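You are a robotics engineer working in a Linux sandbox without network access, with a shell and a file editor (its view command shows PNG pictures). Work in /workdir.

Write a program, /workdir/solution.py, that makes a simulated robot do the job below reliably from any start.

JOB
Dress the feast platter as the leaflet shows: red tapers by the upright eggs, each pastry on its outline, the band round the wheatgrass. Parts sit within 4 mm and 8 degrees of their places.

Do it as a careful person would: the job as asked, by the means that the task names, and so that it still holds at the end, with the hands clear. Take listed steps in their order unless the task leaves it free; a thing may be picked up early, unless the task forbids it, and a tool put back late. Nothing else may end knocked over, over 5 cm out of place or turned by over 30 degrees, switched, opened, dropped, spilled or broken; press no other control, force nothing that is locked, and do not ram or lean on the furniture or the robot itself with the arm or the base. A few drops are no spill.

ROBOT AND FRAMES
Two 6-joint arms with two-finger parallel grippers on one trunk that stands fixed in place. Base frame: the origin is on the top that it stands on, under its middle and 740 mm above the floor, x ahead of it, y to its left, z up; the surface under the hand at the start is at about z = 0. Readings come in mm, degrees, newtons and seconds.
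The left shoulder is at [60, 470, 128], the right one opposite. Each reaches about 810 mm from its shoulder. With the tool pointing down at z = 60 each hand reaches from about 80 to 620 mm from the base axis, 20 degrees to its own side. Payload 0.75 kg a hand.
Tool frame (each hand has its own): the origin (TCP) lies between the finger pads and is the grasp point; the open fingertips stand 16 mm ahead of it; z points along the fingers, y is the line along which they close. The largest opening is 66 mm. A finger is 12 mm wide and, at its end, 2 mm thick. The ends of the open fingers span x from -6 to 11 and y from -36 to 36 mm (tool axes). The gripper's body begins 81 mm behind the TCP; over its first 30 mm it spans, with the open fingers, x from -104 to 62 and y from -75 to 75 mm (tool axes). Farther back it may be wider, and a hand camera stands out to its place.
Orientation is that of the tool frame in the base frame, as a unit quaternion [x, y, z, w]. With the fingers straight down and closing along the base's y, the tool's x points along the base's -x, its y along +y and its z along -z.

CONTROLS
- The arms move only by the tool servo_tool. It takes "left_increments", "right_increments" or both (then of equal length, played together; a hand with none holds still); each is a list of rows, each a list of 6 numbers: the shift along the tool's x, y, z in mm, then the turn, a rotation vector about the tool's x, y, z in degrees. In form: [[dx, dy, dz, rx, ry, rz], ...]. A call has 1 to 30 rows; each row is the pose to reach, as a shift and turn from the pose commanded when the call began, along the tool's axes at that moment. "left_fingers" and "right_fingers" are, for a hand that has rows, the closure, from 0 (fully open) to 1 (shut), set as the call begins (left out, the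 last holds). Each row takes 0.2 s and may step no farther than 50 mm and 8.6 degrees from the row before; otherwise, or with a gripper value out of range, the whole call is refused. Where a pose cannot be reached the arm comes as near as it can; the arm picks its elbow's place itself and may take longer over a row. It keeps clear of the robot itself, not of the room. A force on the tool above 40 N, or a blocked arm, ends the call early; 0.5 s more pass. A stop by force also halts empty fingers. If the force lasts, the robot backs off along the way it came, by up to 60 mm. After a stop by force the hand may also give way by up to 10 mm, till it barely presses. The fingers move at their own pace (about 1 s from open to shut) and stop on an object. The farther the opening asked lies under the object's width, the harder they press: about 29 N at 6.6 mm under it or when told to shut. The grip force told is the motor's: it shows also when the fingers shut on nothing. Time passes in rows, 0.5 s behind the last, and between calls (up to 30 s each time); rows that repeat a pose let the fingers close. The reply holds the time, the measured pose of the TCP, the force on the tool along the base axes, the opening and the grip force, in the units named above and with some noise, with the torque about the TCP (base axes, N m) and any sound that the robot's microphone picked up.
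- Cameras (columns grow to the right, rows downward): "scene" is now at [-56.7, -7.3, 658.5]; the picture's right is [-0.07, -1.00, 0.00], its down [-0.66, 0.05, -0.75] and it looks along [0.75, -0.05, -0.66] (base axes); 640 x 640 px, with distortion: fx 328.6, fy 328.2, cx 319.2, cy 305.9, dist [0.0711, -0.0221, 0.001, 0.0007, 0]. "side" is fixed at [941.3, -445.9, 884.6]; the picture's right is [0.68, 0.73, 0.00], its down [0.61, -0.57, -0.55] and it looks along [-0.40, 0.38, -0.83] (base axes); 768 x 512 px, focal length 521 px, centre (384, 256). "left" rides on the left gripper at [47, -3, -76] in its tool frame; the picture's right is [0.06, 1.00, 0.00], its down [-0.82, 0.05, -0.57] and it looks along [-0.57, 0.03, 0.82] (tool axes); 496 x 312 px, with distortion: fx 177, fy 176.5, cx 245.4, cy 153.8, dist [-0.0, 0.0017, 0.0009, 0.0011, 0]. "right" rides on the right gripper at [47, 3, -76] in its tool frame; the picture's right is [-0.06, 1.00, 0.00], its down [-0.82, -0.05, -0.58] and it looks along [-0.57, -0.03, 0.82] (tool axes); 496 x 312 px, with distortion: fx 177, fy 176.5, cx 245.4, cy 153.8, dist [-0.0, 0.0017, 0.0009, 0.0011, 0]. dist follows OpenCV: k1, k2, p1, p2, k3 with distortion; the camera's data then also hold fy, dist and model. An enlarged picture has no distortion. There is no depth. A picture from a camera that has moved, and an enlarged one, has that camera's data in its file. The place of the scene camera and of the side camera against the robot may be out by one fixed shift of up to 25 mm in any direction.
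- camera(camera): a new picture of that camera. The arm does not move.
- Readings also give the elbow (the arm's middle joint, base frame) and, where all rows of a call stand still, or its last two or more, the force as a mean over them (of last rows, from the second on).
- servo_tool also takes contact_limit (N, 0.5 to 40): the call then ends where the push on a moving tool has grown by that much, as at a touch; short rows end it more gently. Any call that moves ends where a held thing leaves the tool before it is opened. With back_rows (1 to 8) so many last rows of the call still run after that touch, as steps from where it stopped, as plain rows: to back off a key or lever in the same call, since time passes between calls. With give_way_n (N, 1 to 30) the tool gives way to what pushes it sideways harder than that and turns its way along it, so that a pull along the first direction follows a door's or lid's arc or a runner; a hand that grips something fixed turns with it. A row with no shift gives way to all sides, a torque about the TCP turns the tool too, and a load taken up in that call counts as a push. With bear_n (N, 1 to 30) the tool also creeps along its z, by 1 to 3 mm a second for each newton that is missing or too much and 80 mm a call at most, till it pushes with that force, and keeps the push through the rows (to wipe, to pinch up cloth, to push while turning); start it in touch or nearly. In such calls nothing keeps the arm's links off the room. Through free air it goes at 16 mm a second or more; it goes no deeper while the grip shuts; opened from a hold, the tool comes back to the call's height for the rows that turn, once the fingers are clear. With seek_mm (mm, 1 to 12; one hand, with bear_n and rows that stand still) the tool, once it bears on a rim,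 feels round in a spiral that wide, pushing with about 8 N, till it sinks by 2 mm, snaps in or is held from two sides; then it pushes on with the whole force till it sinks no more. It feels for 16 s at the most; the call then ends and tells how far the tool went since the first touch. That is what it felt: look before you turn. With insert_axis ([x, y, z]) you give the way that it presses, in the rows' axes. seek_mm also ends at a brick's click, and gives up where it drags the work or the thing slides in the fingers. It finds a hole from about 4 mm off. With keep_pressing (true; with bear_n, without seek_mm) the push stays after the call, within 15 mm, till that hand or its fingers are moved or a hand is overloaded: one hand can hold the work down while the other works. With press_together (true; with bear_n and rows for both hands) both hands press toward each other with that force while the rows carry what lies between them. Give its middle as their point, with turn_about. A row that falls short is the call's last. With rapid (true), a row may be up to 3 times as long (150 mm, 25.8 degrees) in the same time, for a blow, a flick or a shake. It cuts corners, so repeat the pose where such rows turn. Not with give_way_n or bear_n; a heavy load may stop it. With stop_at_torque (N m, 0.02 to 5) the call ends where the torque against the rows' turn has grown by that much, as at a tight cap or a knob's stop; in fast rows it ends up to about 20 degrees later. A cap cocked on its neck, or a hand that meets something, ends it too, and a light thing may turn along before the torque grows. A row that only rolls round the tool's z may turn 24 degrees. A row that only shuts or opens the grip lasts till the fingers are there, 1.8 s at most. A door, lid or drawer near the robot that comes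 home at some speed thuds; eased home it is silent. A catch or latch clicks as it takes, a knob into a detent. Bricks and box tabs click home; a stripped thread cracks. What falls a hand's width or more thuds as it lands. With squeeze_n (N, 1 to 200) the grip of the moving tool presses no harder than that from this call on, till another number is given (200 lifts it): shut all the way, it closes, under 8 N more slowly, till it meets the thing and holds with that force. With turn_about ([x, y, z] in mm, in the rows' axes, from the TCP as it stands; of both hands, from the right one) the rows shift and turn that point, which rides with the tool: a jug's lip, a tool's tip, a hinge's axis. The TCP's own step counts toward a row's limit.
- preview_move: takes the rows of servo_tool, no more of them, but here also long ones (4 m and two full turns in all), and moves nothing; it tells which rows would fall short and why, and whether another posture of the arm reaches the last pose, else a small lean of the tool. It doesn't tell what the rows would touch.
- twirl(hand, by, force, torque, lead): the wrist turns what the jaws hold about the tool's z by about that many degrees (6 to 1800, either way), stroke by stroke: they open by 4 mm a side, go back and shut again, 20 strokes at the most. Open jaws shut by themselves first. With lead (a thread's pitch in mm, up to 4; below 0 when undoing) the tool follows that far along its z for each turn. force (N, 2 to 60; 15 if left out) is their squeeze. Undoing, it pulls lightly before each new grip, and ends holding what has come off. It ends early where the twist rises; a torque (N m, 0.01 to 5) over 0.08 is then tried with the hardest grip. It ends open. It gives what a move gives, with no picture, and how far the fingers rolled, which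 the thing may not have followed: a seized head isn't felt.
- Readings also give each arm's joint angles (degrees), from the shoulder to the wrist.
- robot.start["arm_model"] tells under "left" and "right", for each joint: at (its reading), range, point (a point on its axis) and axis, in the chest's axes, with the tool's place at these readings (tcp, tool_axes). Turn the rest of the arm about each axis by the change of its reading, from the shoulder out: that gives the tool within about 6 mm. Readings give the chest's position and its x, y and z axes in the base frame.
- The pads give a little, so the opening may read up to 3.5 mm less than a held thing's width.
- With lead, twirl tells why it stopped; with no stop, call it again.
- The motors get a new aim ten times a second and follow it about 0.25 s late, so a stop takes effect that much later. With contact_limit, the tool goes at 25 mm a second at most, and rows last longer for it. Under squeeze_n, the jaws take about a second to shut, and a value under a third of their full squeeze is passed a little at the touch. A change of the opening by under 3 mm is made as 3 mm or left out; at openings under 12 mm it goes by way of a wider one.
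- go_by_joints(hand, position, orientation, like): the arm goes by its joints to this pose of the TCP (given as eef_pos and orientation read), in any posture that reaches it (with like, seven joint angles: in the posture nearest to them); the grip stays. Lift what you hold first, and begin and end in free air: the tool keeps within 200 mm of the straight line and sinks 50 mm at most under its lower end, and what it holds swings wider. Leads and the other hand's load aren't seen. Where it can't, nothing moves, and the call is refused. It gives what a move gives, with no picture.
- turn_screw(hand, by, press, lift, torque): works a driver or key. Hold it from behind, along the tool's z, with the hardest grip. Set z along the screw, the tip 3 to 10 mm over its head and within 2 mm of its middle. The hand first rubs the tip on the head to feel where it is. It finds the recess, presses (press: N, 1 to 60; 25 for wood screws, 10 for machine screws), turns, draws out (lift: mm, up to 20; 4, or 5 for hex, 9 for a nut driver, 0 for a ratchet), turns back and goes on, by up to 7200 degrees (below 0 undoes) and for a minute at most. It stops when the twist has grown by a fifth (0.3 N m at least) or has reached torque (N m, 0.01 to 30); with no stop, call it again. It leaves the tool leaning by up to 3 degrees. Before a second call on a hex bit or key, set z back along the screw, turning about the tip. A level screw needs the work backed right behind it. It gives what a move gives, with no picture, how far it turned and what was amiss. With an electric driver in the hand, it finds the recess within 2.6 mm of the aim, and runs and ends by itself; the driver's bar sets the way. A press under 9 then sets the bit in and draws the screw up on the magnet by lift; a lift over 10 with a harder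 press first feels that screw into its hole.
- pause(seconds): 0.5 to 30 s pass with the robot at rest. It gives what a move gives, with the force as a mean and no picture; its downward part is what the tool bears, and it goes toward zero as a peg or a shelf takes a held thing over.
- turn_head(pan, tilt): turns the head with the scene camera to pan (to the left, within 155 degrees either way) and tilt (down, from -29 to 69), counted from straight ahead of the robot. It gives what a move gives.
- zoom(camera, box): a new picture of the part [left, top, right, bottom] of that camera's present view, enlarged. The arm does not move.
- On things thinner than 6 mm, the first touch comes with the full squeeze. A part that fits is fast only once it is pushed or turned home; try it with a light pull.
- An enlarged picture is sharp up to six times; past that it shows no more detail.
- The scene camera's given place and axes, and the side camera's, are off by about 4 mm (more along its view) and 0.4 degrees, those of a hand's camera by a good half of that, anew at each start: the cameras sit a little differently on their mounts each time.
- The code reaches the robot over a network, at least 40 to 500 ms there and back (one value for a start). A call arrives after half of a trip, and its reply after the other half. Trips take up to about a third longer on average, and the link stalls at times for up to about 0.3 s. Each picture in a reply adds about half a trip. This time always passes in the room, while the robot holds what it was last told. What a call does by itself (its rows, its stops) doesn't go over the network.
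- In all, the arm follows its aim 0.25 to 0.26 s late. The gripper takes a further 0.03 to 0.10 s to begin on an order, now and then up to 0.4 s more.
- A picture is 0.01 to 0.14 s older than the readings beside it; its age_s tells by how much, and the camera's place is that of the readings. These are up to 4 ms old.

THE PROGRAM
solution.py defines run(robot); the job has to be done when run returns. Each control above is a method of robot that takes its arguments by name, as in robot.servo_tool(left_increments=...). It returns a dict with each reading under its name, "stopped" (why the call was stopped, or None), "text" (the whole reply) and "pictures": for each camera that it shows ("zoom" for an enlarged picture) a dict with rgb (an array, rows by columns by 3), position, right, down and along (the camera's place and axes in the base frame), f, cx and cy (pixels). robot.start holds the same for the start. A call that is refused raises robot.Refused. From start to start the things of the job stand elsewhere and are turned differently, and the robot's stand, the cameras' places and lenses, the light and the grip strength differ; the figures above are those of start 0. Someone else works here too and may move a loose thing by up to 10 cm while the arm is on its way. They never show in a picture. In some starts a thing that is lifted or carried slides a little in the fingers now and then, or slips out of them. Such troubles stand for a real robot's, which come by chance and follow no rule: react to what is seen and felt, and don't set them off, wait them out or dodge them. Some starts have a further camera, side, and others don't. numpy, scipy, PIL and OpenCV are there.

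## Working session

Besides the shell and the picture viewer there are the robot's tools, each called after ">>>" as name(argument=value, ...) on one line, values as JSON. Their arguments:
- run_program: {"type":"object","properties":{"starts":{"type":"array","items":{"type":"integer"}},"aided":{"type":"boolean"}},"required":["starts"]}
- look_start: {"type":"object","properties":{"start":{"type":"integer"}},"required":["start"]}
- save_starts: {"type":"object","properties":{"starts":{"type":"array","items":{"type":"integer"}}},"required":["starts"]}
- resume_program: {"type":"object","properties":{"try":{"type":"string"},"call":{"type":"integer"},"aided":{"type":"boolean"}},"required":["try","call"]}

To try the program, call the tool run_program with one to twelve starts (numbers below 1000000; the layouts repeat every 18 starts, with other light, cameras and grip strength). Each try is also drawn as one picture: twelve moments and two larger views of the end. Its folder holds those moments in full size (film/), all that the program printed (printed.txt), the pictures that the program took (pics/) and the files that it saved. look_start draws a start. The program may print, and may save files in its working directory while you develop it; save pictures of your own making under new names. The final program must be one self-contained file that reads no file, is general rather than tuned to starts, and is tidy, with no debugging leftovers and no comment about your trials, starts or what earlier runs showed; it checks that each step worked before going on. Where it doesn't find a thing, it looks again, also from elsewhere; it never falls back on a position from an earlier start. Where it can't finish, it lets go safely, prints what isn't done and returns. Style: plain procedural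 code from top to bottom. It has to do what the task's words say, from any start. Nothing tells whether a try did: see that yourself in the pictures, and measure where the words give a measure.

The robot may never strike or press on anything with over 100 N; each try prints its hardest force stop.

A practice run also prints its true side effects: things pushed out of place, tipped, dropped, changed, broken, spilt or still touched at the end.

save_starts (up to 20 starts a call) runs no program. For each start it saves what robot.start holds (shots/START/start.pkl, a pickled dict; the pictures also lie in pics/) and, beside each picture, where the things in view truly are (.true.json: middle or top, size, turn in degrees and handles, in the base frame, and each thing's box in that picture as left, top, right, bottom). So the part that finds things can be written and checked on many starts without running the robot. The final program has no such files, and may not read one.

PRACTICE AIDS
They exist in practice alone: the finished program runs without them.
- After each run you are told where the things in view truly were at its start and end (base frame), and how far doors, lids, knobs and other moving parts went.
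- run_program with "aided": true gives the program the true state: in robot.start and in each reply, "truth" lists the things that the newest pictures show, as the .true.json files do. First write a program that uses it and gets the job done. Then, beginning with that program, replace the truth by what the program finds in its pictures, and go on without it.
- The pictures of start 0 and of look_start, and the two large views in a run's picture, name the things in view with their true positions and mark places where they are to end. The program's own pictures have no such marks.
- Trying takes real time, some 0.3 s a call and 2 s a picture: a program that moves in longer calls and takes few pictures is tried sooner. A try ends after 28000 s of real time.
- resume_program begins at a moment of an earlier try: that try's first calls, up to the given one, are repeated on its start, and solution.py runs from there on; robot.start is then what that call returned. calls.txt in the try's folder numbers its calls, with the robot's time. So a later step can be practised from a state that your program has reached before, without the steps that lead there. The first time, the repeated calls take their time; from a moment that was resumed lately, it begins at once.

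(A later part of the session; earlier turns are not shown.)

```bash
cd /workdir && cat src/p1_base.py src/p2_see.py
```

```text
"""Dress the feast platter: wheatgrass, band, tapers, eggs, pakhlava, shekerbura.

Neither arm reaches the far side of the platter, so both hands turn it by its rim
between placements and turn it back at the end. Units are mm and degrees.
"""
import itertools

import cv2
import numpy as np
from numpy.lib.stride_tricks import sliding_window_view
from scipy.spatial import ConvexHull
from scipy.spatial.transform import Rotation

inv, norm = np.linalg.inv, np.linalg.norm
HANDS = ("left", "right")
OTHER = {"left": "right", "right": "left"}
ARM = {}
LENS = {}
WORLD = {}


class Trouble(Exception):
    """A step did not work."""


# ---------------------------------------------------------------- geometry

def frame(position=(0, 0, 0), rotation=np.eye(3)):
    position, rotation = np.asarray(position, float), np.asarray(rotation, float)
    pose = np.zeros(np.broadcast_shapes(position.shape[:-1], rotation.shape[:-2]) + (4, 4))
    pose[..., :3, :3], pose[..., :3, 3], pose[..., 3, 3] = rotation, position, 1
    return pose


def turn(axis, angle):
    angle = np.radians(angle)
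    k = "xyz".index(axis)
    i, j = (k + 1) % 3, (k + 2) % 3
    pose = np.zeros(np.shape(angle) + (4, 4))
    pose[..., k, k] = pose[..., 3, 3] = 1
    pose[..., i, i] = pose[..., j, j] = np.cos(angle)
    pose[..., j, i], pose[..., i, j] = np.sin(angle), -np.sin(angle)
    return pose


def shift(x=0.0, y=0.0, z=0.0):
    return frame(np.stack(np.broadcast_arrays(x, y, z), -1))


def to_row(pose):
    return np.r_[pose[:3, 3], Rotation.from_matrix(pose[:3, :3]).as_rotvec(degrees=True)]


def from_row(row):
    return frame(row[:3], Rotation.from_rotvec(row[3:], degrees=True).as_matrix())


def apply(pose, points):
    return np.asarray(points, float) @ pose[:3, :3].T + pose[:3, 3]


def unit(vectors):
    return vectors / np.maximum(norm(vectors, axis=-1, keepdims=True), 1e-9)


def wrap(angle, period=360):
    return (angle + period / 2) % period - period / 2


def heading(vector):
    return np.degrees(np.arctan2(vector[..., 1], vector[..., 0]))


def angle_between(a, b):
    return np.degrees(np.arccos(np.clip(np.sum(unit(np.asarray(a)) * unit(np.asarray(b)), -1), -1, 1)))


def circle(radius, height, count):
    angles = np.arange(count) * 2 * np.pi / count
    return np.c_[radius * np.cos(angles), radius * np.sin(angles), np.full(count, float(height))]


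def jacobian(function, count, step=1e-3):
    value = function(np.zeros(count))
    return value, np.array([(function(step * e) - value) / step for e in np.eye(count)]).T


def pointing_down(position, yaw=0.0, lean=0.0, azimuth=0.0):
    """Tool pose whose fingers point down, tipped by lean towards the azimuth."""
    return (frame(position) @ turn("z", azimuth) @ turn("y", -np.asarray(lean))
            @ turn("z", np.subtract(yaw, azimuth)) @ turn("y", 180))


# ---------------------------------------------------------------- the arms' kinematics

SIDE = {"left": -1.0, "right": 1.0}
SHOULDER = {"left": np.array([60.0, 470, 128]), "right": np.array([60.0, -470, 128])}
UPPER_ARM, FOREARM, HAND_LENGTH = np.hypot(60, 300), 300.0, 199.7
ELBOW_SET = np.degrees(np.arctan2(60, 300))
JOINT_LOW = np.array([-120, -60, 26, -125, 12, -168])
JOINT_HIGH = np.array([120, 67, 150, 125, 122, 168])


def links(hand, q):
    """Frames of the six joints and of the tool, as the robot reckons them."""
    side, q = SIDE[hand], np.asarray(q)
    steps = (frame(SHOULDER[hand]) @ turn("z", side * q[..., 0]), turn("y", q[..., 1]),
             shift(60, 0, 300) @ turn("y", q[..., 2]), turn("z", side * q[..., 3]),
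             shift(z=FOREARM) @ turn("y", q[..., 4]), turn("z", side * q[..., 5]), shift(z=HAND_LENGTH))
    return list(itertools.accumulate(steps, np.matmul))


def link_angles(hand, pose):
    """The inverse of links; out of reach the elbow comes out straight."""
    side = SIDE[hand]
    wrist = pose[..., :3, 3] - HAND_LENGTH * pose[..., :3, 2] - SHOULDER[hand]
    azimuth, span = heading(wrist), np.minimum(norm(wrist, axis=-1), UPPER_ARM + FOREARM - 1e-6)
    bend = np.degrees(np.arccos((span ** 2 - UPPER_ARM ** 2 - FOREARM ** 2) / (2 * UPPER_ARM * FOREARM)))
    inner = np.degrees(np.arccos((span ** 2 + UPPER_ARM ** 2 - FOREARM ** 2) / (2 * UPPER_ARM * span)))
    upper = angle_between(wrist, [0, 0, 1]) - inner
    rest = turn("y", -upper - bend) @ turn("z", -azimuth) @ pose
    return np.stack([side * azimuth, upper - ELBOW_SET, bend + ELBOW_SET, side * heading(rest[..., :, 2]),
                     np.degrees(np.arccos(np.clip(rest[..., 2, 2], -1, 1))),
                     side * np.degrees(np.arctan2(rest[..., 2, 1], -rest[..., 2, 0]))], -1)


def tool_at(hand, q):
    """Where the tool truly is at these joint readings."""
    return ARM[hand]["base"] @ links(hand, q + ARM[hand]["offsets"])[-1]


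def joints_for(hand, pose):
    return link_angles(hand, inv(ARM[hand]["base"]) @ pose) - ARM[hand]["offsets"]


def joint_margin(hand, q):
    """How many degrees the posture is inside the range that is worked in."""
    straight = q[..., 2] + ARM[hand]["offsets"][2] - JOINT_LOW[2] + 3
    return np.minimum(np.minimum(q - JOINT_LOW, JOINT_HIGH - q).min(-1), straight)


def tool(hand):
    return tool_at(hand, ARM[hand]["q"])


# ---------------------------------------------------------------- moving soft joints

FRICTION = np.array([0.15, 0.78, 0.43, 0.2, 0.17, 0.14])
SAG = np.array([0, 1.15, 0.3, 0.55, 0.22, 0])


def reading_pose(reply, hand):
    return frame(reply[hand + "_eef_pos"], Rotation.from_quat(reply[hand + "_orientation"]).as_matrix())


def note(reply):
    for hand in HANDS:
        ARM[hand].update(q=link_angles(hand, reading_pose(reply, hand)), gap=reply[hand + "_finger_gap"],
                         angles=np.delete(reply[hand + "_joint angles"], 2))
    return reply


def lag_terms(hand, q, way):
    """Per joint: a constant, its share of the weight and its direction of travel."""
    parts = links(hand, q)
    weights = {1: ((20, 0, 206), 0.8), 2: ((0, 0, 170), 0.8), 5: ((-15, 0, 55), 0.85)}
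    load = np.zeros(6)
    for joint, axis in ((1, parts[1][:3, 1]), (2, parts[2][:3, 1]), (3, SIDE[hand] * parts[3][:3, 2]),
                        (4, parts[4][:3, 1])):
        for link, (centre, mass) in weights.items():
            if link >= joint:
                lever = apply(parts[link], centre) - parts[joint][:3, 3]
                load[joint] += np.cross(lever, [0, 0, -mass]) @ axis
    return np.c_[np.ones(6), load / [1, 850, 400, 50, 50, 1], way]


def learn_lag(hand, aim, way):
    """Update the model of how far each joint comes to rest from its command."""
    arm = ARM[hand]
    terms = lag_terms(hand, arm["q"], way)
    for j in np.nonzero(way)[0]:
        surprise = aim[j] - arm["q"][j] - terms[j] @ arm["lag"][j]
        spread = arm["lag_spread"][j] + np.diag([0.015, 0.005, 0.005]) ** 2
        gain = spread @ terms[j] / (terms[j] @ spread @ terms[j] + (0.1 + 0.3 * FRICTION[j]) ** 2)
        arm["lag"][j] += gain * np.clip(surprise, -1, 1)
        arm["lag_spread"][j] = spread - np.outer(gain, terms[j] @ spread)


def anchor(robot, hand):
    """Tell the arm a pose outright, so that later increments count from a known command."""
    arm = ARM[hand]
    arm["sent"] = links(hand, arm["q"] + np.sum(lag_terms(hand, arm["q"], np.zeros(6)) * arm["lag"], 1))[-1]
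    note(robot.go_by_joints(hand=hand, position=arm["sent"][:3, 3].tolist(),
                            orientation=Rotation.from_matrix(arm["sent"][:3, :3]).as_quat().tolist(),
                            like=np.insert(arm["angles"], 2, 0).tolist()))


def commands(hand, path):
    """Poses to command so that the joints follow the path in spite of sag and friction."""
    arm = ARM[hand]
    rest, way, poses = arm["q"].copy(), np.zeros(6), []
    for q in path:
        moving = np.abs(q - rest) > 0.04
        way, rest = np.where(moving, np.sign(q - rest), way), np.where(moving, q, rest)
        aim = q + np.sum(lag_terms(hand, q, way) * arm["lag"], 1)
        poses.append(links(hand, aim)[-1])
    travelled = np.abs(path[-1] - [arm["q"], *path][max(0, len(path) - 4)]) > 0.5
    return poses, aim, way * travelled


def play(robot, poses, **options):
    """Command a list of poses for each hand, together; returns why it stopped, if it did."""
    rows = {hand: [ARM[hand]["sent"]] for hand in poses}
    for k in range(max(map(len, poses.values())) + 1):
        steps = {hand: to_row(inv(rows[hand][-1]) @ poses[hand][min(k, len(poses[hand]) - 1)]) for hand in poses}
        pieces = 1 + int(max(max(norm(step[:3]) / 48, norm(step[3:]) / 8.4) for step in steps.values()))
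        for hand in poses:
            rows[hand] += [rows[hand][-1] @ from_row(steps[hand] * (n + 1) / pieces) for n in range(pieces)]
    for first in range(1, len(rows[hand]), 30):
        batch = {hand: rows[hand][first:first + 30] for hand in poses}
        reply = note(robot.servo_tool(**options, **{
            hand + "_increments": [to_row(inv(ARM[hand]["sent"]) @ pose).tolist() for pose in batch[hand]]
            for hand in poses}))
        for hand in poses:
            ARM[hand]["sent"] = reading_pose(reply, hand) if reply["stopped"] else batch[hand][-1]
        if reply["stopped"]:
            return reply["stopped"]
    return None


def drive(robot, paths, free=True, **options):
    """Follow a list of joint postures with each hand; returns why it stopped, if it did."""
    plans = {hand: commands(hand, path) for hand, path in paths.items()}
    stopped = play(robot, {hand: plans[hand][0] for hand in paths}, **options)
    if free and not stopped:
        for hand in paths:
            learn_lag(hand, *plans[hand][1:])
    return stopped


def line(hand, start, end, pace, spin=5.0):
    """Joint postures along a straight move, at most pace mm and spin degrees a row."""
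    step = to_row(inv(start) @ end)
    count = 1 + int(max(norm(step[:3]) / pace, norm(step[3:]) / spin))
    return list(joints_for(hand, np.array([start @ from_row(step * (k + 1) / count) for k in range(count)])))


def settle(robot, hand, pose, point=(0, 0, 0), sideways=0.8, upright=1.3, tries=5):
    """Trim the tool till a point on it is where the pose puts it; returns the error that is left.

    Small errors are taken up by elbow and wrist, which stick less than the shoulder.
    """
    arm = ARM[hand]
    for attempt in range(tries + 1):
        def misfit(change):
            now = tool_at(hand, arm["q"] + change)
            return np.r_[apply(now, point) - apply(pose, point), to_row(inv(pose) @ now)[3:] * [0.3, 0.3, 1]]
        error, slope = jacobian(misfit, 6)
        if attempt == tries or (norm(error[:2]) < sideways and abs(error[2]) < upright and norm(error[3:]) < 1):
            return error[:3]
        used = np.arange(6) >= (0 if norm(error[:3]) > 5 or norm(error[3:5]) > 0.6 else 2)
        change = np.zeros(6)
        change[used] = -np.linalg.lstsq(slope[:, used], error, rcond=None)[0]
        way = np.sign(change) * (np.abs(change) > 0.05)
        middle = np.sum(lag_terms(hand, arm["q"], np.zeros(6)) * arm["lag"], 1)
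        pull = link_angles(hand, arm["sent"]) - arm["q"] - middle
        friction = np.maximum(arm["lag"][:, 2], FRICTION)
        pull = np.where(way == 0, 0.5 * pull, way * np.clip(way * pull, 0.5 * friction, 1.6 * friction))
        stopped = play(robot, {hand: [links(hand, arm["q"] + middle + pull + 0.8 * change)[-1]]})
        if stopped:
            raise Trouble(f"the {hand} hand was stopped: {stopped}")


def closure(gap):
    return float(np.clip(1 - gap / 66, 0, 1))


def fingers(robot, gaps, squeeze=None, rows=5):
    """Set the opening of one or both hands while the arms stand still."""
    options = {} if squeeze is None else {"squeeze_n": squeeze}
    for hand, gap in gaps.items():
        options.update({hand + "_increments": [[0.0] * 6] * rows, hand + "_fingers": closure(gap)})
    return note(robot.servo_tool(**options))["stopped"]


# ---------------------------------------------------------------- pictures

def given_pose(picture):
    axes = np.array([picture["right"], picture["down"], picture["along"]], float).T
    return frame(picture["position"], Rotation.from_matrix(axes).as_matrix())


def camera_pose(camera):
    return WORLD["scene"] if camera == "scene" else tool(camera) @ ARM[camera]["mount"]


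def project(view, points):
    local = apply(inv(view["pose"]), points)
    return local[..., :2] / np.maximum(local[..., 2:], 1) * view["f"] + view["centre"]


def rays(view, pixels):
    local = (np.asarray(pixels, float) - view["centre"]) / view["f"]
    return unit(np.concatenate([local, np.ones(local.shape[:-1] + (1,))], -1) @ view["pose"][:3, :3].T)


def at_height(view, pixels, height):
    """The points at that height which the pixels show."""
    ray, eye = rays(view, pixels), view["pose"][:3, 3]
    return eye + ray * (height - eye[2]) / np.minimum(ray[..., 2:], -1e-3)


def sample(image, pixels):
    """Interpolated values at the pixels, not-a-number outside the picture."""
    flat = pixels.reshape(-1, 2).astype(np.float32) - 0.5
    grid = np.pad(flat, ((0, 1000 - len(flat) % 1000), (0, 0))).reshape(-1, 1000, 2)
    values = cv2.remap(image, grid[..., 0], grid[..., 1], cv2.INTER_LINEAR, borderValue=(np.nan,) * 4)
    return values.reshape((-1,) + image.shape[2:])[:len(flat)].reshape(pixels.shape[:-1] + image.shape[2:])


def look(robot, camera, points=None):
    """An enlarged picture that takes in the given points, or the whole view."""
    lens = LENS[camera]
    size = np.array(lens["rgb"].shape[1::-1], float)
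    middle, part = size / 2, 1.0
    if points is not None:
        local = apply(inv(camera_pose(camera)), points)
        flat = np.clip(local[:, :2] / np.maximum(local[:, 2:], 10), -1.6, 1.6)
        k1, k2 = np.asarray(lens.get("dist", (0, 0)))[:2]
        square = np.sum(flat ** 2, 1, keepdims=True)
        pixels = np.clip(flat * (1 + k1 * square + k2 * square ** 2) * lens["f"] + [lens["cx"], lens["cy"]], 0, size)
        part = np.clip(np.max(np.ptp(pixels, axis=0) / size), 1 / 6, 1)
        middle = np.clip((pixels.min(0) + pixels.max(0)) / 2, part * size / 2, size - part * size / 2)
    box = np.r_[middle - part * size / 2, middle + part * size / 2].round().astype(int).tolist()
    return as_view(camera, robot.zoom(camera=camera, box=box)["pictures"]["zoom"])


def as_view(camera, picture):
    view = dict(camera=camera, image=picture["rgb"].astype(np.float32) * LENS[camera]["gain"], f=picture["f"],
                centre=np.array([picture["cx"], picture["cy"]]), pose=WORLD["scene"], arms=arm_bodies(camera))
    if camera != "scene":
        view["q"] = link_angles(camera, given_pose(picture) @ inv(ARM[camera]["given_mount"]))
        view["tool"] = tool_at(camera, view["q"])
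        view["pose"] = view["tool"] @ ARM[camera]["mount"]
    return view


def around(centre, radius, low=0.0, high=0.0):
    """Points that span an upright cylinder, to aim a picture at."""
    return np.vstack([circle(radius, low, 12), circle(radius, high, 12)]) + [centre[0], centre[1], 0]


def top_view(view, centre, half, height, scale):
    """The picture laid flat at a height: columns run along x, rows along y."""
    ticks = np.arange(-half, half + scale / 2, scale)
    x, y = np.meshgrid(centre[0] + ticks, centre[1] + ticks)
    return sample(view["image"], project(view, np.stack([x, y, np.full(x.shape, height)], -1)))


def edge_points(corners, spacing):
    """Points along a closed anticlockwise outline, and its outward normals there."""
    points, normals = [], []
    for a, b in zip(corners, np.roll(corners, -1, 0)):
        count = max(1, int(norm(b - a) / spacing))
        points += [a + (b - a) * (k + 0.5) / count for k in range(count)]
        normals += [unit(np.r_[b[1] - a[1], a[0] - b[0], np.zeros(len(a) - 2)])] * count
    return np.array(points), np.array(normals)


def peak_offset(score, offsets):
    """Where each row of scores peaks, between the samples, and how high."""
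    k = np.argmax(score[:, 1:-1], 1) + 1
    before, top, after = (score[np.arange(len(k)), k + n] for n in (-1, 0, 1))
    nudge = np.clip(0.5 * (before - after) / np.minimum(before - 2 * top + after, -1e-6), -1, 1)
    return offsets[k] + nudge * (offsets[1] - offsets[0]), top, k


# ---------------------------------------------------------------- the platter

FLOOR = 4.0
DIAMOND_MARK = np.array([[86.2, 0, 0], [122, -21.8, 0], [157.8, 0, 0], [122, 21.8, 0]])
MOON_MARK = np.array([[105.6 + 39 * np.cos(a), 37.3 * np.sin(a), 0] for a in np.radians(np.arange(-90, 91, 7.5))])
MARKS = ([apply(turn("z", a), DIAMOND_MARK) for a in range(30, 360, 60)]
         + [apply(turn("z", a), MOON_MARK) for a in range(0, 360, 120)])
MARK_POINTS, MARK_NORMALS = (np.vstack(part) for part in zip(*[edge_points(mark, 2.5) for mark in MARKS]))


def warmth(colours):
    """Nought on white and grey, high on copper."""
    return (colours[..., 0] - colours[..., 2]) / (colours[..., 0] + colours[..., 2] + 10)


def mark_edges(view, platter, reach):
    """Find the white outlines' edges near where they are expected."""
    points, normals = apply(platter, MARK_POINTS), MARK_NORMALS @ platter[:3, :3].T
    pixels = project(view, points)
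    along = unit(project(view, points + np.cross([0, 0, 0.5], normals)) - pixels)
    across = along[:, ::-1] * [1, -1]
    across *= np.sign(np.sum(across * (project(view, points + 0.5 * normals) - pixels), 1))[:, None]
    offsets = np.arange(-reach - 3, reach + 3.01, 0.5)
    colours = np.nan_to_num(sample(view["image"], pixels[:, None] + across[:, None] * offsets[:, None]))
    warm, lit = warmth(colours), colours[..., 0] > 45
    step = warm[:, 12:] - warm[:, :-12]
    fitting = (warm[:, :-12] < 0.2) & (step > 0.09) & lit[:, :-12] & lit[:, 12:]
    drop = colours[:, 5:-7, 2] - colours[:, 7:-5, 2]
    found, strength, k = peak_offset(drop * cv2.dilate(np.uint8(fitting), np.ones((1, 3))), offsets[6:-6])
    good = (strength > 12) & fitting[np.arange(len(k)), k]
    glare = colours[np.arange(len(k)), k + 12, 2] / (colours[np.arange(len(k)), k, 2] + 1)
    return good, pixels + across * found[:, None], across, np.clip(glare, 0, 1.2)


def fit_marks(view, platter, spread, reaches):
    """Adjust the platter's pose to one picture; returns it, its information and the edges that agree."""
    start, bias = platter, np.zeros(3)
    prior = np.diag(1 / np.r_[spread, 0.3, 0.3, 1.0] ** 2)
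    for reach in reaches:
        good, found, across, glare = mark_edges(view, platter, reach)
        if good.sum() < 12:
            return start, prior[:6, :6], 0
        for _ in range(3):
            def misfit(change):
                wider, blur, shine = bias + change[6:]
                pixels = project(view, apply(platter @ from_row(change[:6]), MARK_POINTS + wider * MARK_NORMALS))
                return (np.sum((pixels - found) * across, 1) + blur + shine * glare)[good]
            error, slope = jacobian(misfit, 9)
            weight = 1 / (0.3 * (1 + (4 * error / reach) ** 2)) ** 2
            information = slope.T @ (slope * weight[:, None]) + prior
            gone = np.r_[to_row(inv(start) @ platter), bias]
            change = -np.linalg.solve(information, slope.T @ (weight * error) + prior @ gone)
            platter, bias = platter @ from_row(change[:6]), bias + change[6:]
    return platter, inv(inv(information)[:6, :6]), int(np.sum(np.abs(error) < 0.8))


def search_platter(view, centre, half, yaws):
    """The platter's rough pose, by matching its pattern over a wide area."""
    image = np.nan_to_num(top_view(view, centre, half + 180, FLOOR, 3))
    lit, warm = np.float32(image[..., 0] > 45), np.clip(warmth(image), 0.03, 0.55)
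    weight = cv2.GaussianBlur(lit, (0, 0), 9) + 1e-3
    flat = lit * (cv2.GaussianBlur(warm * lit, (0, 0), 9) / weight - warm)
    flat /= np.sqrt(cv2.GaussianBlur(flat ** 2, (0, 0), 9) / weight) + 0.05
    best = (-np.inf, None)
    for yaw in yaws:
        pattern = np.zeros((121, 121), np.float32)
        cv2.circle(pattern, (60, 60), 59, 0.4, -1)
        cv2.circle(pattern, (60, 60), 55, -0.4, -1)
        for mark in MARKS:
            cv2.fillPoly(pattern, [np.int32((apply(turn("z", yaw), mark)[:, :2] / 3 + 60) * 16)], 1.0, shift=4)
        _, score, _, at = cv2.minMaxLoc(cv2.matchTemplate(flat, pattern, cv2.TM_CCORR))
        if score > best[0]:
            best = (score, shift(*(np.asarray(centre[:2]) - half + 3 * np.array(at)), FLOOR) @ turn("z", yaw))
    return best[1]


def balance(camera, view, platter):
    """Set the camera's colour gains so that the outlines come out an even white."""
    colours = sample(view["image"], project(view, apply(platter, MARK_POINTS - 5 * MARK_NORMALS)))
    colours = colours[(warmth(colours) < 0.25) & (colours[:, 0] > 60)]
    LENS[camera]["gain"] = LENS[camera]["gain"] * np.float32(200 / np.median(colours, 0))


def level_world(robot):
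    """Find the platter and correct the scene camera's pose so that the platter lies level on the table."""
    centre = np.array([510.0, 0])
    for half in (180, 300):
        view = look(robot, "scene", around(centre, half + 150))
        platter = search_platter(view, centre, half, range(-60, 60, 3))
        view = look(robot, "scene", around(platter[:3, 3], 185))
        platter, _, count = fit_marks(view, platter, [10, 10, 20, 1, 1, 3], (16, 10, 6, 3))
        if count > 150:
            break
    else:
        raise Trouble("the platter was not found")
    balance("scene", view, platter)
    view = look(robot, "scene", around(platter[:3, 3], 170))
    platter = fit_marks(view, platter, [10, 10, 20, 1, 1, 3], (4, 2, 2))[0]
    level = shift(*platter[:2, 3], FLOOR) @ turn("z", heading(platter[:3, 0]))
    WORLD.update(scene=level @ inv(platter) @ WORLD["scene"], platter=level)
```

```bash
cd /workdir && cat src/p3a_models.py src/p3b_fit.py
```

```text
# ---------------------------------------------------------------- what the things look like

def saturation(colours):
    return (colours[..., 0] - colours[..., 2]) / (colours[..., 0] + 12)


def hue(colours):
    """Nought on red and grey, one on yellow."""
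    return (colours[..., 1] - colours[..., 2]) / np.maximum(colours[..., 0] - colours[..., 2], 0.14 * colours[..., 0] + 8)


def ramp(values, low, high):
    return np.clip((values - low) / (high - low), 0, 1)


def redness(colours):
    return ramp((colours[..., 0] - 2.6 * colours[..., 1] + 1.6 * colours[..., 2]) / (colours[..., 0] + 20), 0.05, 0.4)


def not_red(colours):
    return 1 - redness(colours)


def yellowness(colours):
    return ramp(saturation(colours), 0.45, 0.7) * ramp(hue(colours), 0.55, 0.68) * ramp(hue(colours), 1.15, 0.95)


def greenness(colours):
    """High on grass, half as high on the soil under it."""
    green = (colours[..., 1] - np.maximum(colours[..., 0], colours[..., 2])) / (colours[..., 1] + 8)
    return 0.6 * ramp(green, -0.05, 0.15) + 0.6 * ramp(colours[..., 2], 110, 35)


def whiteness(colours):
    return 1.5 * ramp(np.abs(saturation(colours)), 0.45, 0.08) * ramp(colours[..., 0], 40, 80)


def bakedness(colours):
    return ramp(saturation(colours), 0.42, 0.66) * ramp(hue(colours), 0.1, 0.22) * ramp(hue(colours), 0.72, 0.62)


def glaze(colours):
    return ramp(colours[..., 0] - colours[..., 2], 50, 140) * ramp(hue(colours), 0.66, 0.56) * ramp(hue(colours), 0.2, 0.3)


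def paleness(colours):
    return ramp(saturation(colours), 0.68, 0.42) * ramp(colours[..., 0], 40, 80)


def creaminess(colours):
    return 8 * np.clip(hue(colours), 0.45, 0.8) * (colours[..., 0] > colours[..., 1])


def darkness(colours):
    return -2.5 * np.log(np.maximum(colours[..., 2], 0) + 10)


def copper(colours):
    return ramp(saturation(colours), 0.42, 0.62)


def lathe(profile, count=32):
    return np.vstack([circle(radius, height, count) for radius, height in profile])


def box(xs, ys, zs):
    return np.array(list(itertools.product(xs, ys, zs)), float)


def balls(centres, radius):
    return np.c_[centres, np.full(len(centres), float(radius))]


def part(points, tint, count=None, depth=2.5, normals=None):
    """A convex body, or with normals a flat mark, whose tint is stronger inside its outline than outside."""
    return dict(points=points, tint=tint, count=count or len(points), depth=depth, normals=normals)


def model(parts, cover, solid=None, **facts):
    """Parts are what is seen of a thing, cover is the balls that others keep clear of, solid what hides others."""
    solid = [parts[0]["points"]] if solid is None else solid
    body = np.vstack(solid)
    ways = np.vstack([unit(lathe([(1, -1), (1, 0), (1, 1)], 12)), [[0, 0, -1], [0, 0, 1]]])
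    return dict(parts=parts, balls=np.vstack(cover), body=body, middle=(body.min(0) + body.max(0)) / 2,
                radius=norm(np.ptp(body, axis=0)) / 2, hulls=[np.c_[ways, -(ways @ p.T).max(1)] for p in solid], **facts)


def herringbone():
    points, normals = [], []
    for row, slope, count in ((-6, 1, 8), (0, -1, 8), (6, 1, 6)):
        along, across = unit(np.array([[5, 4 * slope, 0], [-4 * slope, 5, 0]]))
        for y, run, side in itertools.product(np.arange(count) * 4 - 2 * count + 2, (-1.7, 1.7), (-1, 1)):
            points.append([row, y, 20.2] + run * along + 0.7 * side * across)
            normals.append(side * across)
    return part(np.array(points), darkness, depth=0.65, normals=np.array(normals))


def taper_model(tint):
    stick = lathe([(5.8, 0), (5.8, 79.2), (3.1, 86.5)], 16)
    return model([part(stick, tint, 48), part(stick[16:], tint, 24)],
                 [balls(box([0], [0], range(4, 90, 6)), 6.7)], count=3, hand="right", width=12)


LATITUDES = np.radians(np.linspace(-90, 90, 21))
EGG = lathe(zip(20.3 * np.cos(LATITUDES) * (1 - 0.06 * np.sin(LATITUDES)),
                np.maximum(25.8 + 27.1 * np.sin(LATITUDES), 0)), 24)
POT, GRASS = lathe([(23.5, 0), (28.5, 31.5), (28.5, 34)]), lathe([(23.2, 34.5), (22.5, 87.5)], 24)
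DIAMOND = edge_points(np.array([[33.0, 0, 0], [0, 20, 0], [-33, 0, 0], [0, -20, 0]]), 4.5)[0]
PRISM = np.vstack([[[33, 0, z], [0, 20, z], [-33, 0, z], [0, -20, z]] for z in (0.0, 20)])
HALF_DISC = np.array([[35.7 * np.cos(a) - 15, 34.7 * np.sin(a), 0] for a in LATITUDES])
DOME = np.vstack([HALF_DISC * scale + [x, 0, z] for scale, x, z in ((1, 0, 11), (0.82, -0.8, 16.5), (0.58, -1, 20))])
CRUST = edge_points(HALF_DISC[::2] * 0.92, 4.5)[0]
SHEET = np.array([[x, y, z] for x, z in ((0, 0), (-144, 263), (-149, 261)) for y in (-210, 210)], float)
STAND = edge_points(np.array([[0.0, -210, 2], [0, 210, 2], [-190, 210, 2], [-190, -210, 2]]), 8)
BOARD_TOP, BOARD_HALF = 10.0, np.array([144.0, 119.0])
PLATE = lathe([(161, -FLOOR), (167.7, 12)], 72)
KINDS = {
    "pot": model([part(GRASS, greenness, 48), part(POT[32:], whiteness, 48), part(POT, whiteness, 32)],
                 [balls(lathe([(19.5, 6), (21, 14), (22.5, 22), (23, 29)], 20), 6),
                  balls(lathe([(12, z) for z in (44, 55, 66, 77, 88)], 8), 12.5)], [POT, GRASS],
                 count=1, hand="right", width=57),
    "band": model([part(lathe([(28.25, 0), (28.25, 15.6)]), redness, 64, 1.7),
                   *[part(circle(24.8, z, 32), not_red, 24, 1.7) for z in (0, 15.6)]],
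                  [balls(lathe([(24.8, 4), (24.8, 12.5)], 30), 4)], count=1, hand="right", width=56.5),
    "red taper": taper_model(redness),
    "yellow taper": taper_model(yellowness),
    "egg": model([part(EGG, redness, 64)], [[[0, 0, 19, 19.7], [0, 0, 24, 21.2], [0, 0, 31, 19.3], [0, 0, 37.5, 15.7]]],
                 count=3, hand="right", width=42),
    "pakhlava": model([part(PRISM, bakedness, 48), part(PRISM[4:], glaze, 32),
                       part(lathe([(5.2, 21), (5.7, 23.5), (2, 27)], 12), paleness, 24)],
                      [balls(np.vstack([DIAMOND * 0.88 + [0, 0, z] for z in (5, 12, 18)]), 2.8), [[0, 0, 16, 12]]],
                      count=6, hand="left", width=34.2),
    "shekerbura": model([herringbone(), part(DOME, creaminess, 48)],
                        [balls(np.vstack([CRUST + [0, 0, 5], CRUST + [0, 0, 12], CRUST * 0.7 + [0, 0, 18]]), 3.4),
                         balls(box([1], [-12, 0, 12], [10]), 11)], [np.vstack([HALF_DISC, DOME])],
                        count=3, hand="left", width=36),
    "cup": model([], [balls(lathe([(21.5, 6), (21.5, 16.5)], 22), 4)], [lathe([(25, 0), (25, 20)], 12)]),
    "holder": model([], [balls(circle(8, 7.5, 8), 5)], [lathe([(12, 0), (12, 12)], 12)]),
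    "ring": model([], [balls(lathe([(20.5, 8), (20.5, 17.5)], 24), 3)], [lathe([(23.5, 0), (23.5, 20)], 12)]),
    "socket": model([], [balls(lathe([(6.5, 7), (6.5, 13)], 8), 3.5)], [lathe([(9.5, 0), (9.5, 16)], 12)]),
    "platter": model([part(PLATE, copper, 120), part(MARK_POINTS[::2], whiteness, None, 2.5, MARK_NORMALS[::2])],
                     [balls(circle(165, 9.5, 190), 3), balls(circle(26.5, 4, 24), 3.5)], [PLATE * [1, 1, 0]]),
    "board": model([part(box(BOARD_HALF[0] * np.array([-1, 1]), [-BOARD_HALF[1], BOARD_HALF[1]], [BOARD_TOP]),
                         creaminess, 160, 3)], [np.zeros((0, 4))]),
    "leaflet": model([part(STAND[0][STAND[0][:, 0] < -15], whiteness, None, 3, STAND[1][STAND[0][:, 0] < -15])],
                     [balls(box([-146 * t], range(-195, 200, 26), [263 * t]), 20) for t in np.linspace(0.03, 0.96, 12)],
                     [SHEET]),
    "tea things": model([], [balls(box([-150, -110, -70], range(215, 400, 40), [35]), 45),
                             balls(box([-150], range(250, 400, 30), [80]), 40),
                             balls(box(range(20, 230, 35), range(215, 400, 35), [5]), 32)],
                        [box([-190, -30], [160, 400], [0, 10])]),
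}
LOOSE = ("pot", "red taper", "yellow taper", "band", "egg", "pakhlava", "shekerbura")
PASTRIES = ("pakhlava", "shekerbura")


# ---------------------------------------------------------------- fitting outlines

STEP = np.array([0.2, 0.3, 0.3, 0.2, 0, -0.2, -0.3, -0.3, -0.2])


def outline(view, pose, piece, count):
    """Points round a part's outline in the picture, with their pixels and outward normals."""
    points = apply(pose, piece["points"])
    pixels = project(view, points)
    if piece["normals"] is not None:
        ahead = np.cross(pose[:3, 2], piece["normals"] @ pose[:3, :3].T)
        return points, pixels, unit((project(view, points + 0.2 * ahead) - pixels)[:, ::-1] * [-1, 1])
    order = cv2.convexHull(pixels.astype(np.float32), returnPoints=False)[:, 0]
    order = np.r_[order, order[0]]
    sides = np.diff(pixels[order], axis=0)
    run = np.r_[0, np.cumsum(norm(sides, axis=1) + 1e-6)]
    along = (np.arange(count) + 0.5) / count * run[-1]
    k = np.searchsorted(run, along) - 1
    share = ((along - run[k]) / (run[k + 1] - run[k]))[:, None]
    rim = points[order[k]] * (1 - share) + points[order[k + 1]] * share
    return rim, project(view, rim), unit(sides[k, ::-1] * [1, -1])


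def middle_of(kind, pose):
    return apply(pose, KINDS[kind]["middle"])


def blockers(view, kind, pose, others):
    """Faces of the bodies that may hide a thing from the camera."""
    eye, found = view["pose"][:3, 3], list(view["arms"])
    ray = middle_of(kind, pose) - eye
    for other in others:
        towards = middle_of(other["kind"], other["pose"]) - eye
        nearest = ray * np.clip(towards @ ray / (ray @ ray), 0, 1)
        if norm(towards - nearest) < KINDS[kind]["radius"] + KINDS[other["kind"]]["radius"]:
            found += [planes @ inv(other["pose"]) for planes in KINDS[other["kind"]]["hulls"]]
    return found


def behind(eye, points, bodies):
    """Which points lie behind one of the convex bodies, seen from the eye."""
    covered = np.zeros(len(points), bool)
    for planes in bodies:
        start, end = planes[:, :3] @ eye + planes[:, 3], points @ planes[:, :3].T + planes[:, 3]
        crossing = start / np.where(np.abs(start - end) < 1e-9, 1e-9, start - end)
        enter = np.where(start > 0, np.where(end > 0, 1.0, crossing), 0).max(1)
        covered |= enter < np.where((start <= 0) & (end > 0), crossing, 1).min(1)
    return covered


def hidden(view, points, bodies):
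    pixels = project(view, points)
    outside = np.any((pixels < 3) | (pixels > np.array(view["image"].shape[1::-1]) - 3), 1)
    return outside | behind(view["pose"][:3, 3], points, bodies)


def find_edges(view, pose, piece, reach, bodies):
    """Look across a part's outline, within reach mm, for the place where its tint falls off."""
    rim, pixels, normals = outline(view, pose, piece, piece["count"])
    scale, reach = view["f"] / norm(rim.mean(0) - view["pose"][:3, 3]), min(reach, 2 * piece["depth"] ** 1.6)
    width = max(0.9 / scale, 0.4 + 0.12 * reach)
    offsets = np.arange(-reach - 1.7 * width, reach + 1.8 * width, width / 3) * scale
    lines = pixels[:, None] + normals[:, None] * offsets[:, None]
    colours = sum(sample(view["image"], lines + k * normals[:, None, ::-1] * [1, -1]) for k in (-1.2, 0, 1.2)) / 3
    values = piece["tint"](np.nan_to_num(colours)) + 0 * colours[..., 0]
    steps, contrast = (np.nan_to_num(sliding_window_view(row, 9, 1) @ STEP) for row in (values, colours))
    steps *= ramp(norm(contrast, axis=-1), 4, 14)
    nearness = 1 / (1 + 0.5 * (offsets[4:-4] / (reach * scale)) ** 2)
    found, strength, _ = peak_offset(steps * nearness, offsets[4:-4])
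    clear = ~hidden(view, rim, bodies)
    return dict(points=apply(inv(pose), rim), pixels=pixels + normals * found[:, None], normals=normals, clear=clear,
                strength=clear * ramp(strength, 0.1, 0.45), scale=np.full(len(rim), scale))


def all_edges(view, pose, parts, reach, bodies):
    edges = [find_edges(view, pose, piece, reach, bodies) for piece in parts]
    return dict({key: np.concatenate([edge[key] for edge in edges]) for key in edges[0]},
                view={key: view[key] for key in ("camera", "pose", "f", "centre")})


def edge_errors(edges, pose):
    """How far, in mm, the outline at this pose lies from the edges found."""
    return np.sum((project(edges["view"], apply(pose, edges["points"])) - edges["pixels"]) * edges["normals"],
                  1) / edges["scale"]


def agreement(edges, pose):
    """The share of the visible outline that the picture bears out."""
    return np.sum(edges["strength"] * ramp(np.abs(edge_errors(edges, pose)), 1.2, 0.15)) / max(edges["clear"].sum(), 1)


def height_over_ground(kind, pose):
    points = apply(pose, KINDS[kind]["body"])
    return np.min(points[:, 2] - ground(points))


def belief(kind, guess, doubt, axes=np.eye(3), resting=False):
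    """What is expected of a pose before looking: a function that gives its surprise."""
    def surprise(pose):
        tilt = (pose[:3, :3] @ guess[:3, :3].T)[[2, 0, 1, 1, 2, 0], [1, 2, 0, 2, 0, 1]]
        change = np.r_[(middle_of(kind, pose) - middle_of(kind, guess)) @ axes, 28.65 * (tilt[:3] - tilt[3:]) @ axes]
        return np.r_[change / doubt, [height_over_ground(kind, pose) / 0.4] if resting else []]
    return surprise


def adjust(kind, pose, sightings, surprise, reach, slack=(0.01,)):
    """The pose that best meets the edges of one or more pictures.

    Each picture may be shifted by its slack, and may show the thing a little stouter or thinner.
    """
    drift, centre = np.zeros((len(sightings), 4)), frame(KINDS[kind]["middle"])
    spread = np.c_[slack, slack, slack, np.full(len(slack), 0.4)]
    weight = np.concatenate([edges["strength"] / (0.3 + 1.2 / edges["scale"]) ** 2 for edges in sightings])
    for _ in range(2 * len(sightings)):
        def misfit(change):
            trial, drifts = pose @ centre @ from_row(change[:6]) @ inv(centre), drift + change[6:].reshape(-1, 4)
            errors = [edge_errors(edges, frame(off[:3]) @ trial) + off[3] for edges, off in zip(sightings, drifts)]
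            return np.concatenate(errors + [surprise(trial), (drifts / spread).ravel()])
        error, slope = jacobian(misfit, 6 + drift.size)
        trust = np.r_[weight / (1 + (2.5 * error[:len(weight)] / reach) ** 2) ** 2, np.ones(len(error) - len(weight))]
        change = -np.linalg.solve(slope.T @ (slope * trust[:, None]), slope.T @ (trust * error))
        pose, drift = pose @ centre @ from_row(change[:6]) @ inv(centre), drift + change[6:].reshape(-1, 4)
    return pose


def straightened(view, points, grain, border):
    """The picture round the points at grain mm a pixel; the scene camera's as if it looked straight down."""
    pose = frame(view["pose"][:3, 3]) @ turn("x", 180) if view["camera"] == "scene" else view["pose"]
    small = dict(pose=pose, f=np.median(apply(inv(pose), points)[:, 2]) / grain, centre=np.zeros(2))
    pixels = np.clip(project(small, points), -2 * small["f"], 2 * small["f"])
    small["centre"] = border - pixels.min(0)
    grid = np.stack(np.meshgrid(*[np.arange(int(size) + 2 * border) + 0.5 for size in np.ptp(pixels, axis=0)]), -1)
    blur = 0.4 * grain * view["f"] / norm(points.mean(0) - pose[:3, 3])
    return dict(small, image=sample(cv2.GaussianBlur(view["image"], (0, 0), blur),
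                                    project(view, pose[:3, 3] + 100 * rays(small, grid))))


def candidates(view, parts, poses, span, grain, taken=()):
    """Shift each rough pose about by span mm to where the picture resembles the thing; best first."""
    spots, half = np.array([apply(pose, parts[0]["points"].mean(0)) for pose in poses]), int(span / grain)
    small = straightened(view, np.vstack([apply(pose, piece["points"]) for pose in poses for piece in parts]),
                         grain, half + 12)
    image = small["image"]
    free = np.ones(image.shape[:2], np.float32)
    for other in taken:
        for piece in KINDS[other["kind"]]["parts"]:
            if piece["normals"] is None and piece["tint"] is not not_red:
                cv2.fillConvexPoly(free, np.int32(outline(small, other["pose"], piece, 32)[1]), np.nan)
    windows = [sliding_window_view(np.pad(piece["tint"](np.nan_to_num(image)) * free + 0 * image[..., 0], half,
                                          constant_values=np.nan), (2 * half + 1,) * 2) for piece in parts]
    found = []
    for pose, spot in zip(poses, spots):
        score, count = 0, 0
        for piece, window in zip(parts, windows):
            _, pixels, normals = outline(small, pose, piece, piece["count"] // 2)
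            inner, outer = (np.clip(np.int32(pixels + way * piece["depth"] / grain * normals), 0,
                                    np.array(image.shape[1::-1]) - 1).T for way in (-1, 1))
            steps = np.clip(window[inner[1], inner[0]] - window[outer[1], outer[0]], -0.5, 0.5)
            score, count = score + np.nansum(steps, 0), count + len(pixels)
        for row, column in np.argwhere((score == cv2.dilate(score, np.ones((9, 9)))) & (score > 0.06 * count)):
            there = at_height(small, project(small, spot) + [column - half, row - half], spot[2])
            found.append((score[row, column] / count, frame(there - spot) @ pose))
    return [pose for _, pose in sorted(found, key=lambda item: -item[0])]


def sight(view, kind, guesses, span, expect, others, parts=None):
    """Fit a thing to one picture from the best of some guesses; expect gives the belief that goes with a guess."""
    parts = parts or KINDS[kind]["parts"]
    bodies = blockers(view, kind, guesses[0], others)
    rough = candidates(view, parts, guesses, span, min(piece["depth"] for piece in parts) / 1.6)
    best = dict(kind=kind, pose=guesses[0], agreement=0.0, view=view)
    for pose in rough[:3] or guesses[:1]:
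        surprise = expect(pose)
        for reach in (4, 2.5, 1.5, 1.2):
            edges = all_edges(view, pose, parts, reach, bodies)
            pose = adjust(kind, pose, [edges], surprise, reach)
        if agreement(edges, pose) >= best["agreement"]:
            best.update(pose=pose, agreement=agreement(edges, pose), edges=edges, visible=edges["clear"].mean())
        if best["agreement"] > 0.8:
            break
    return best
```

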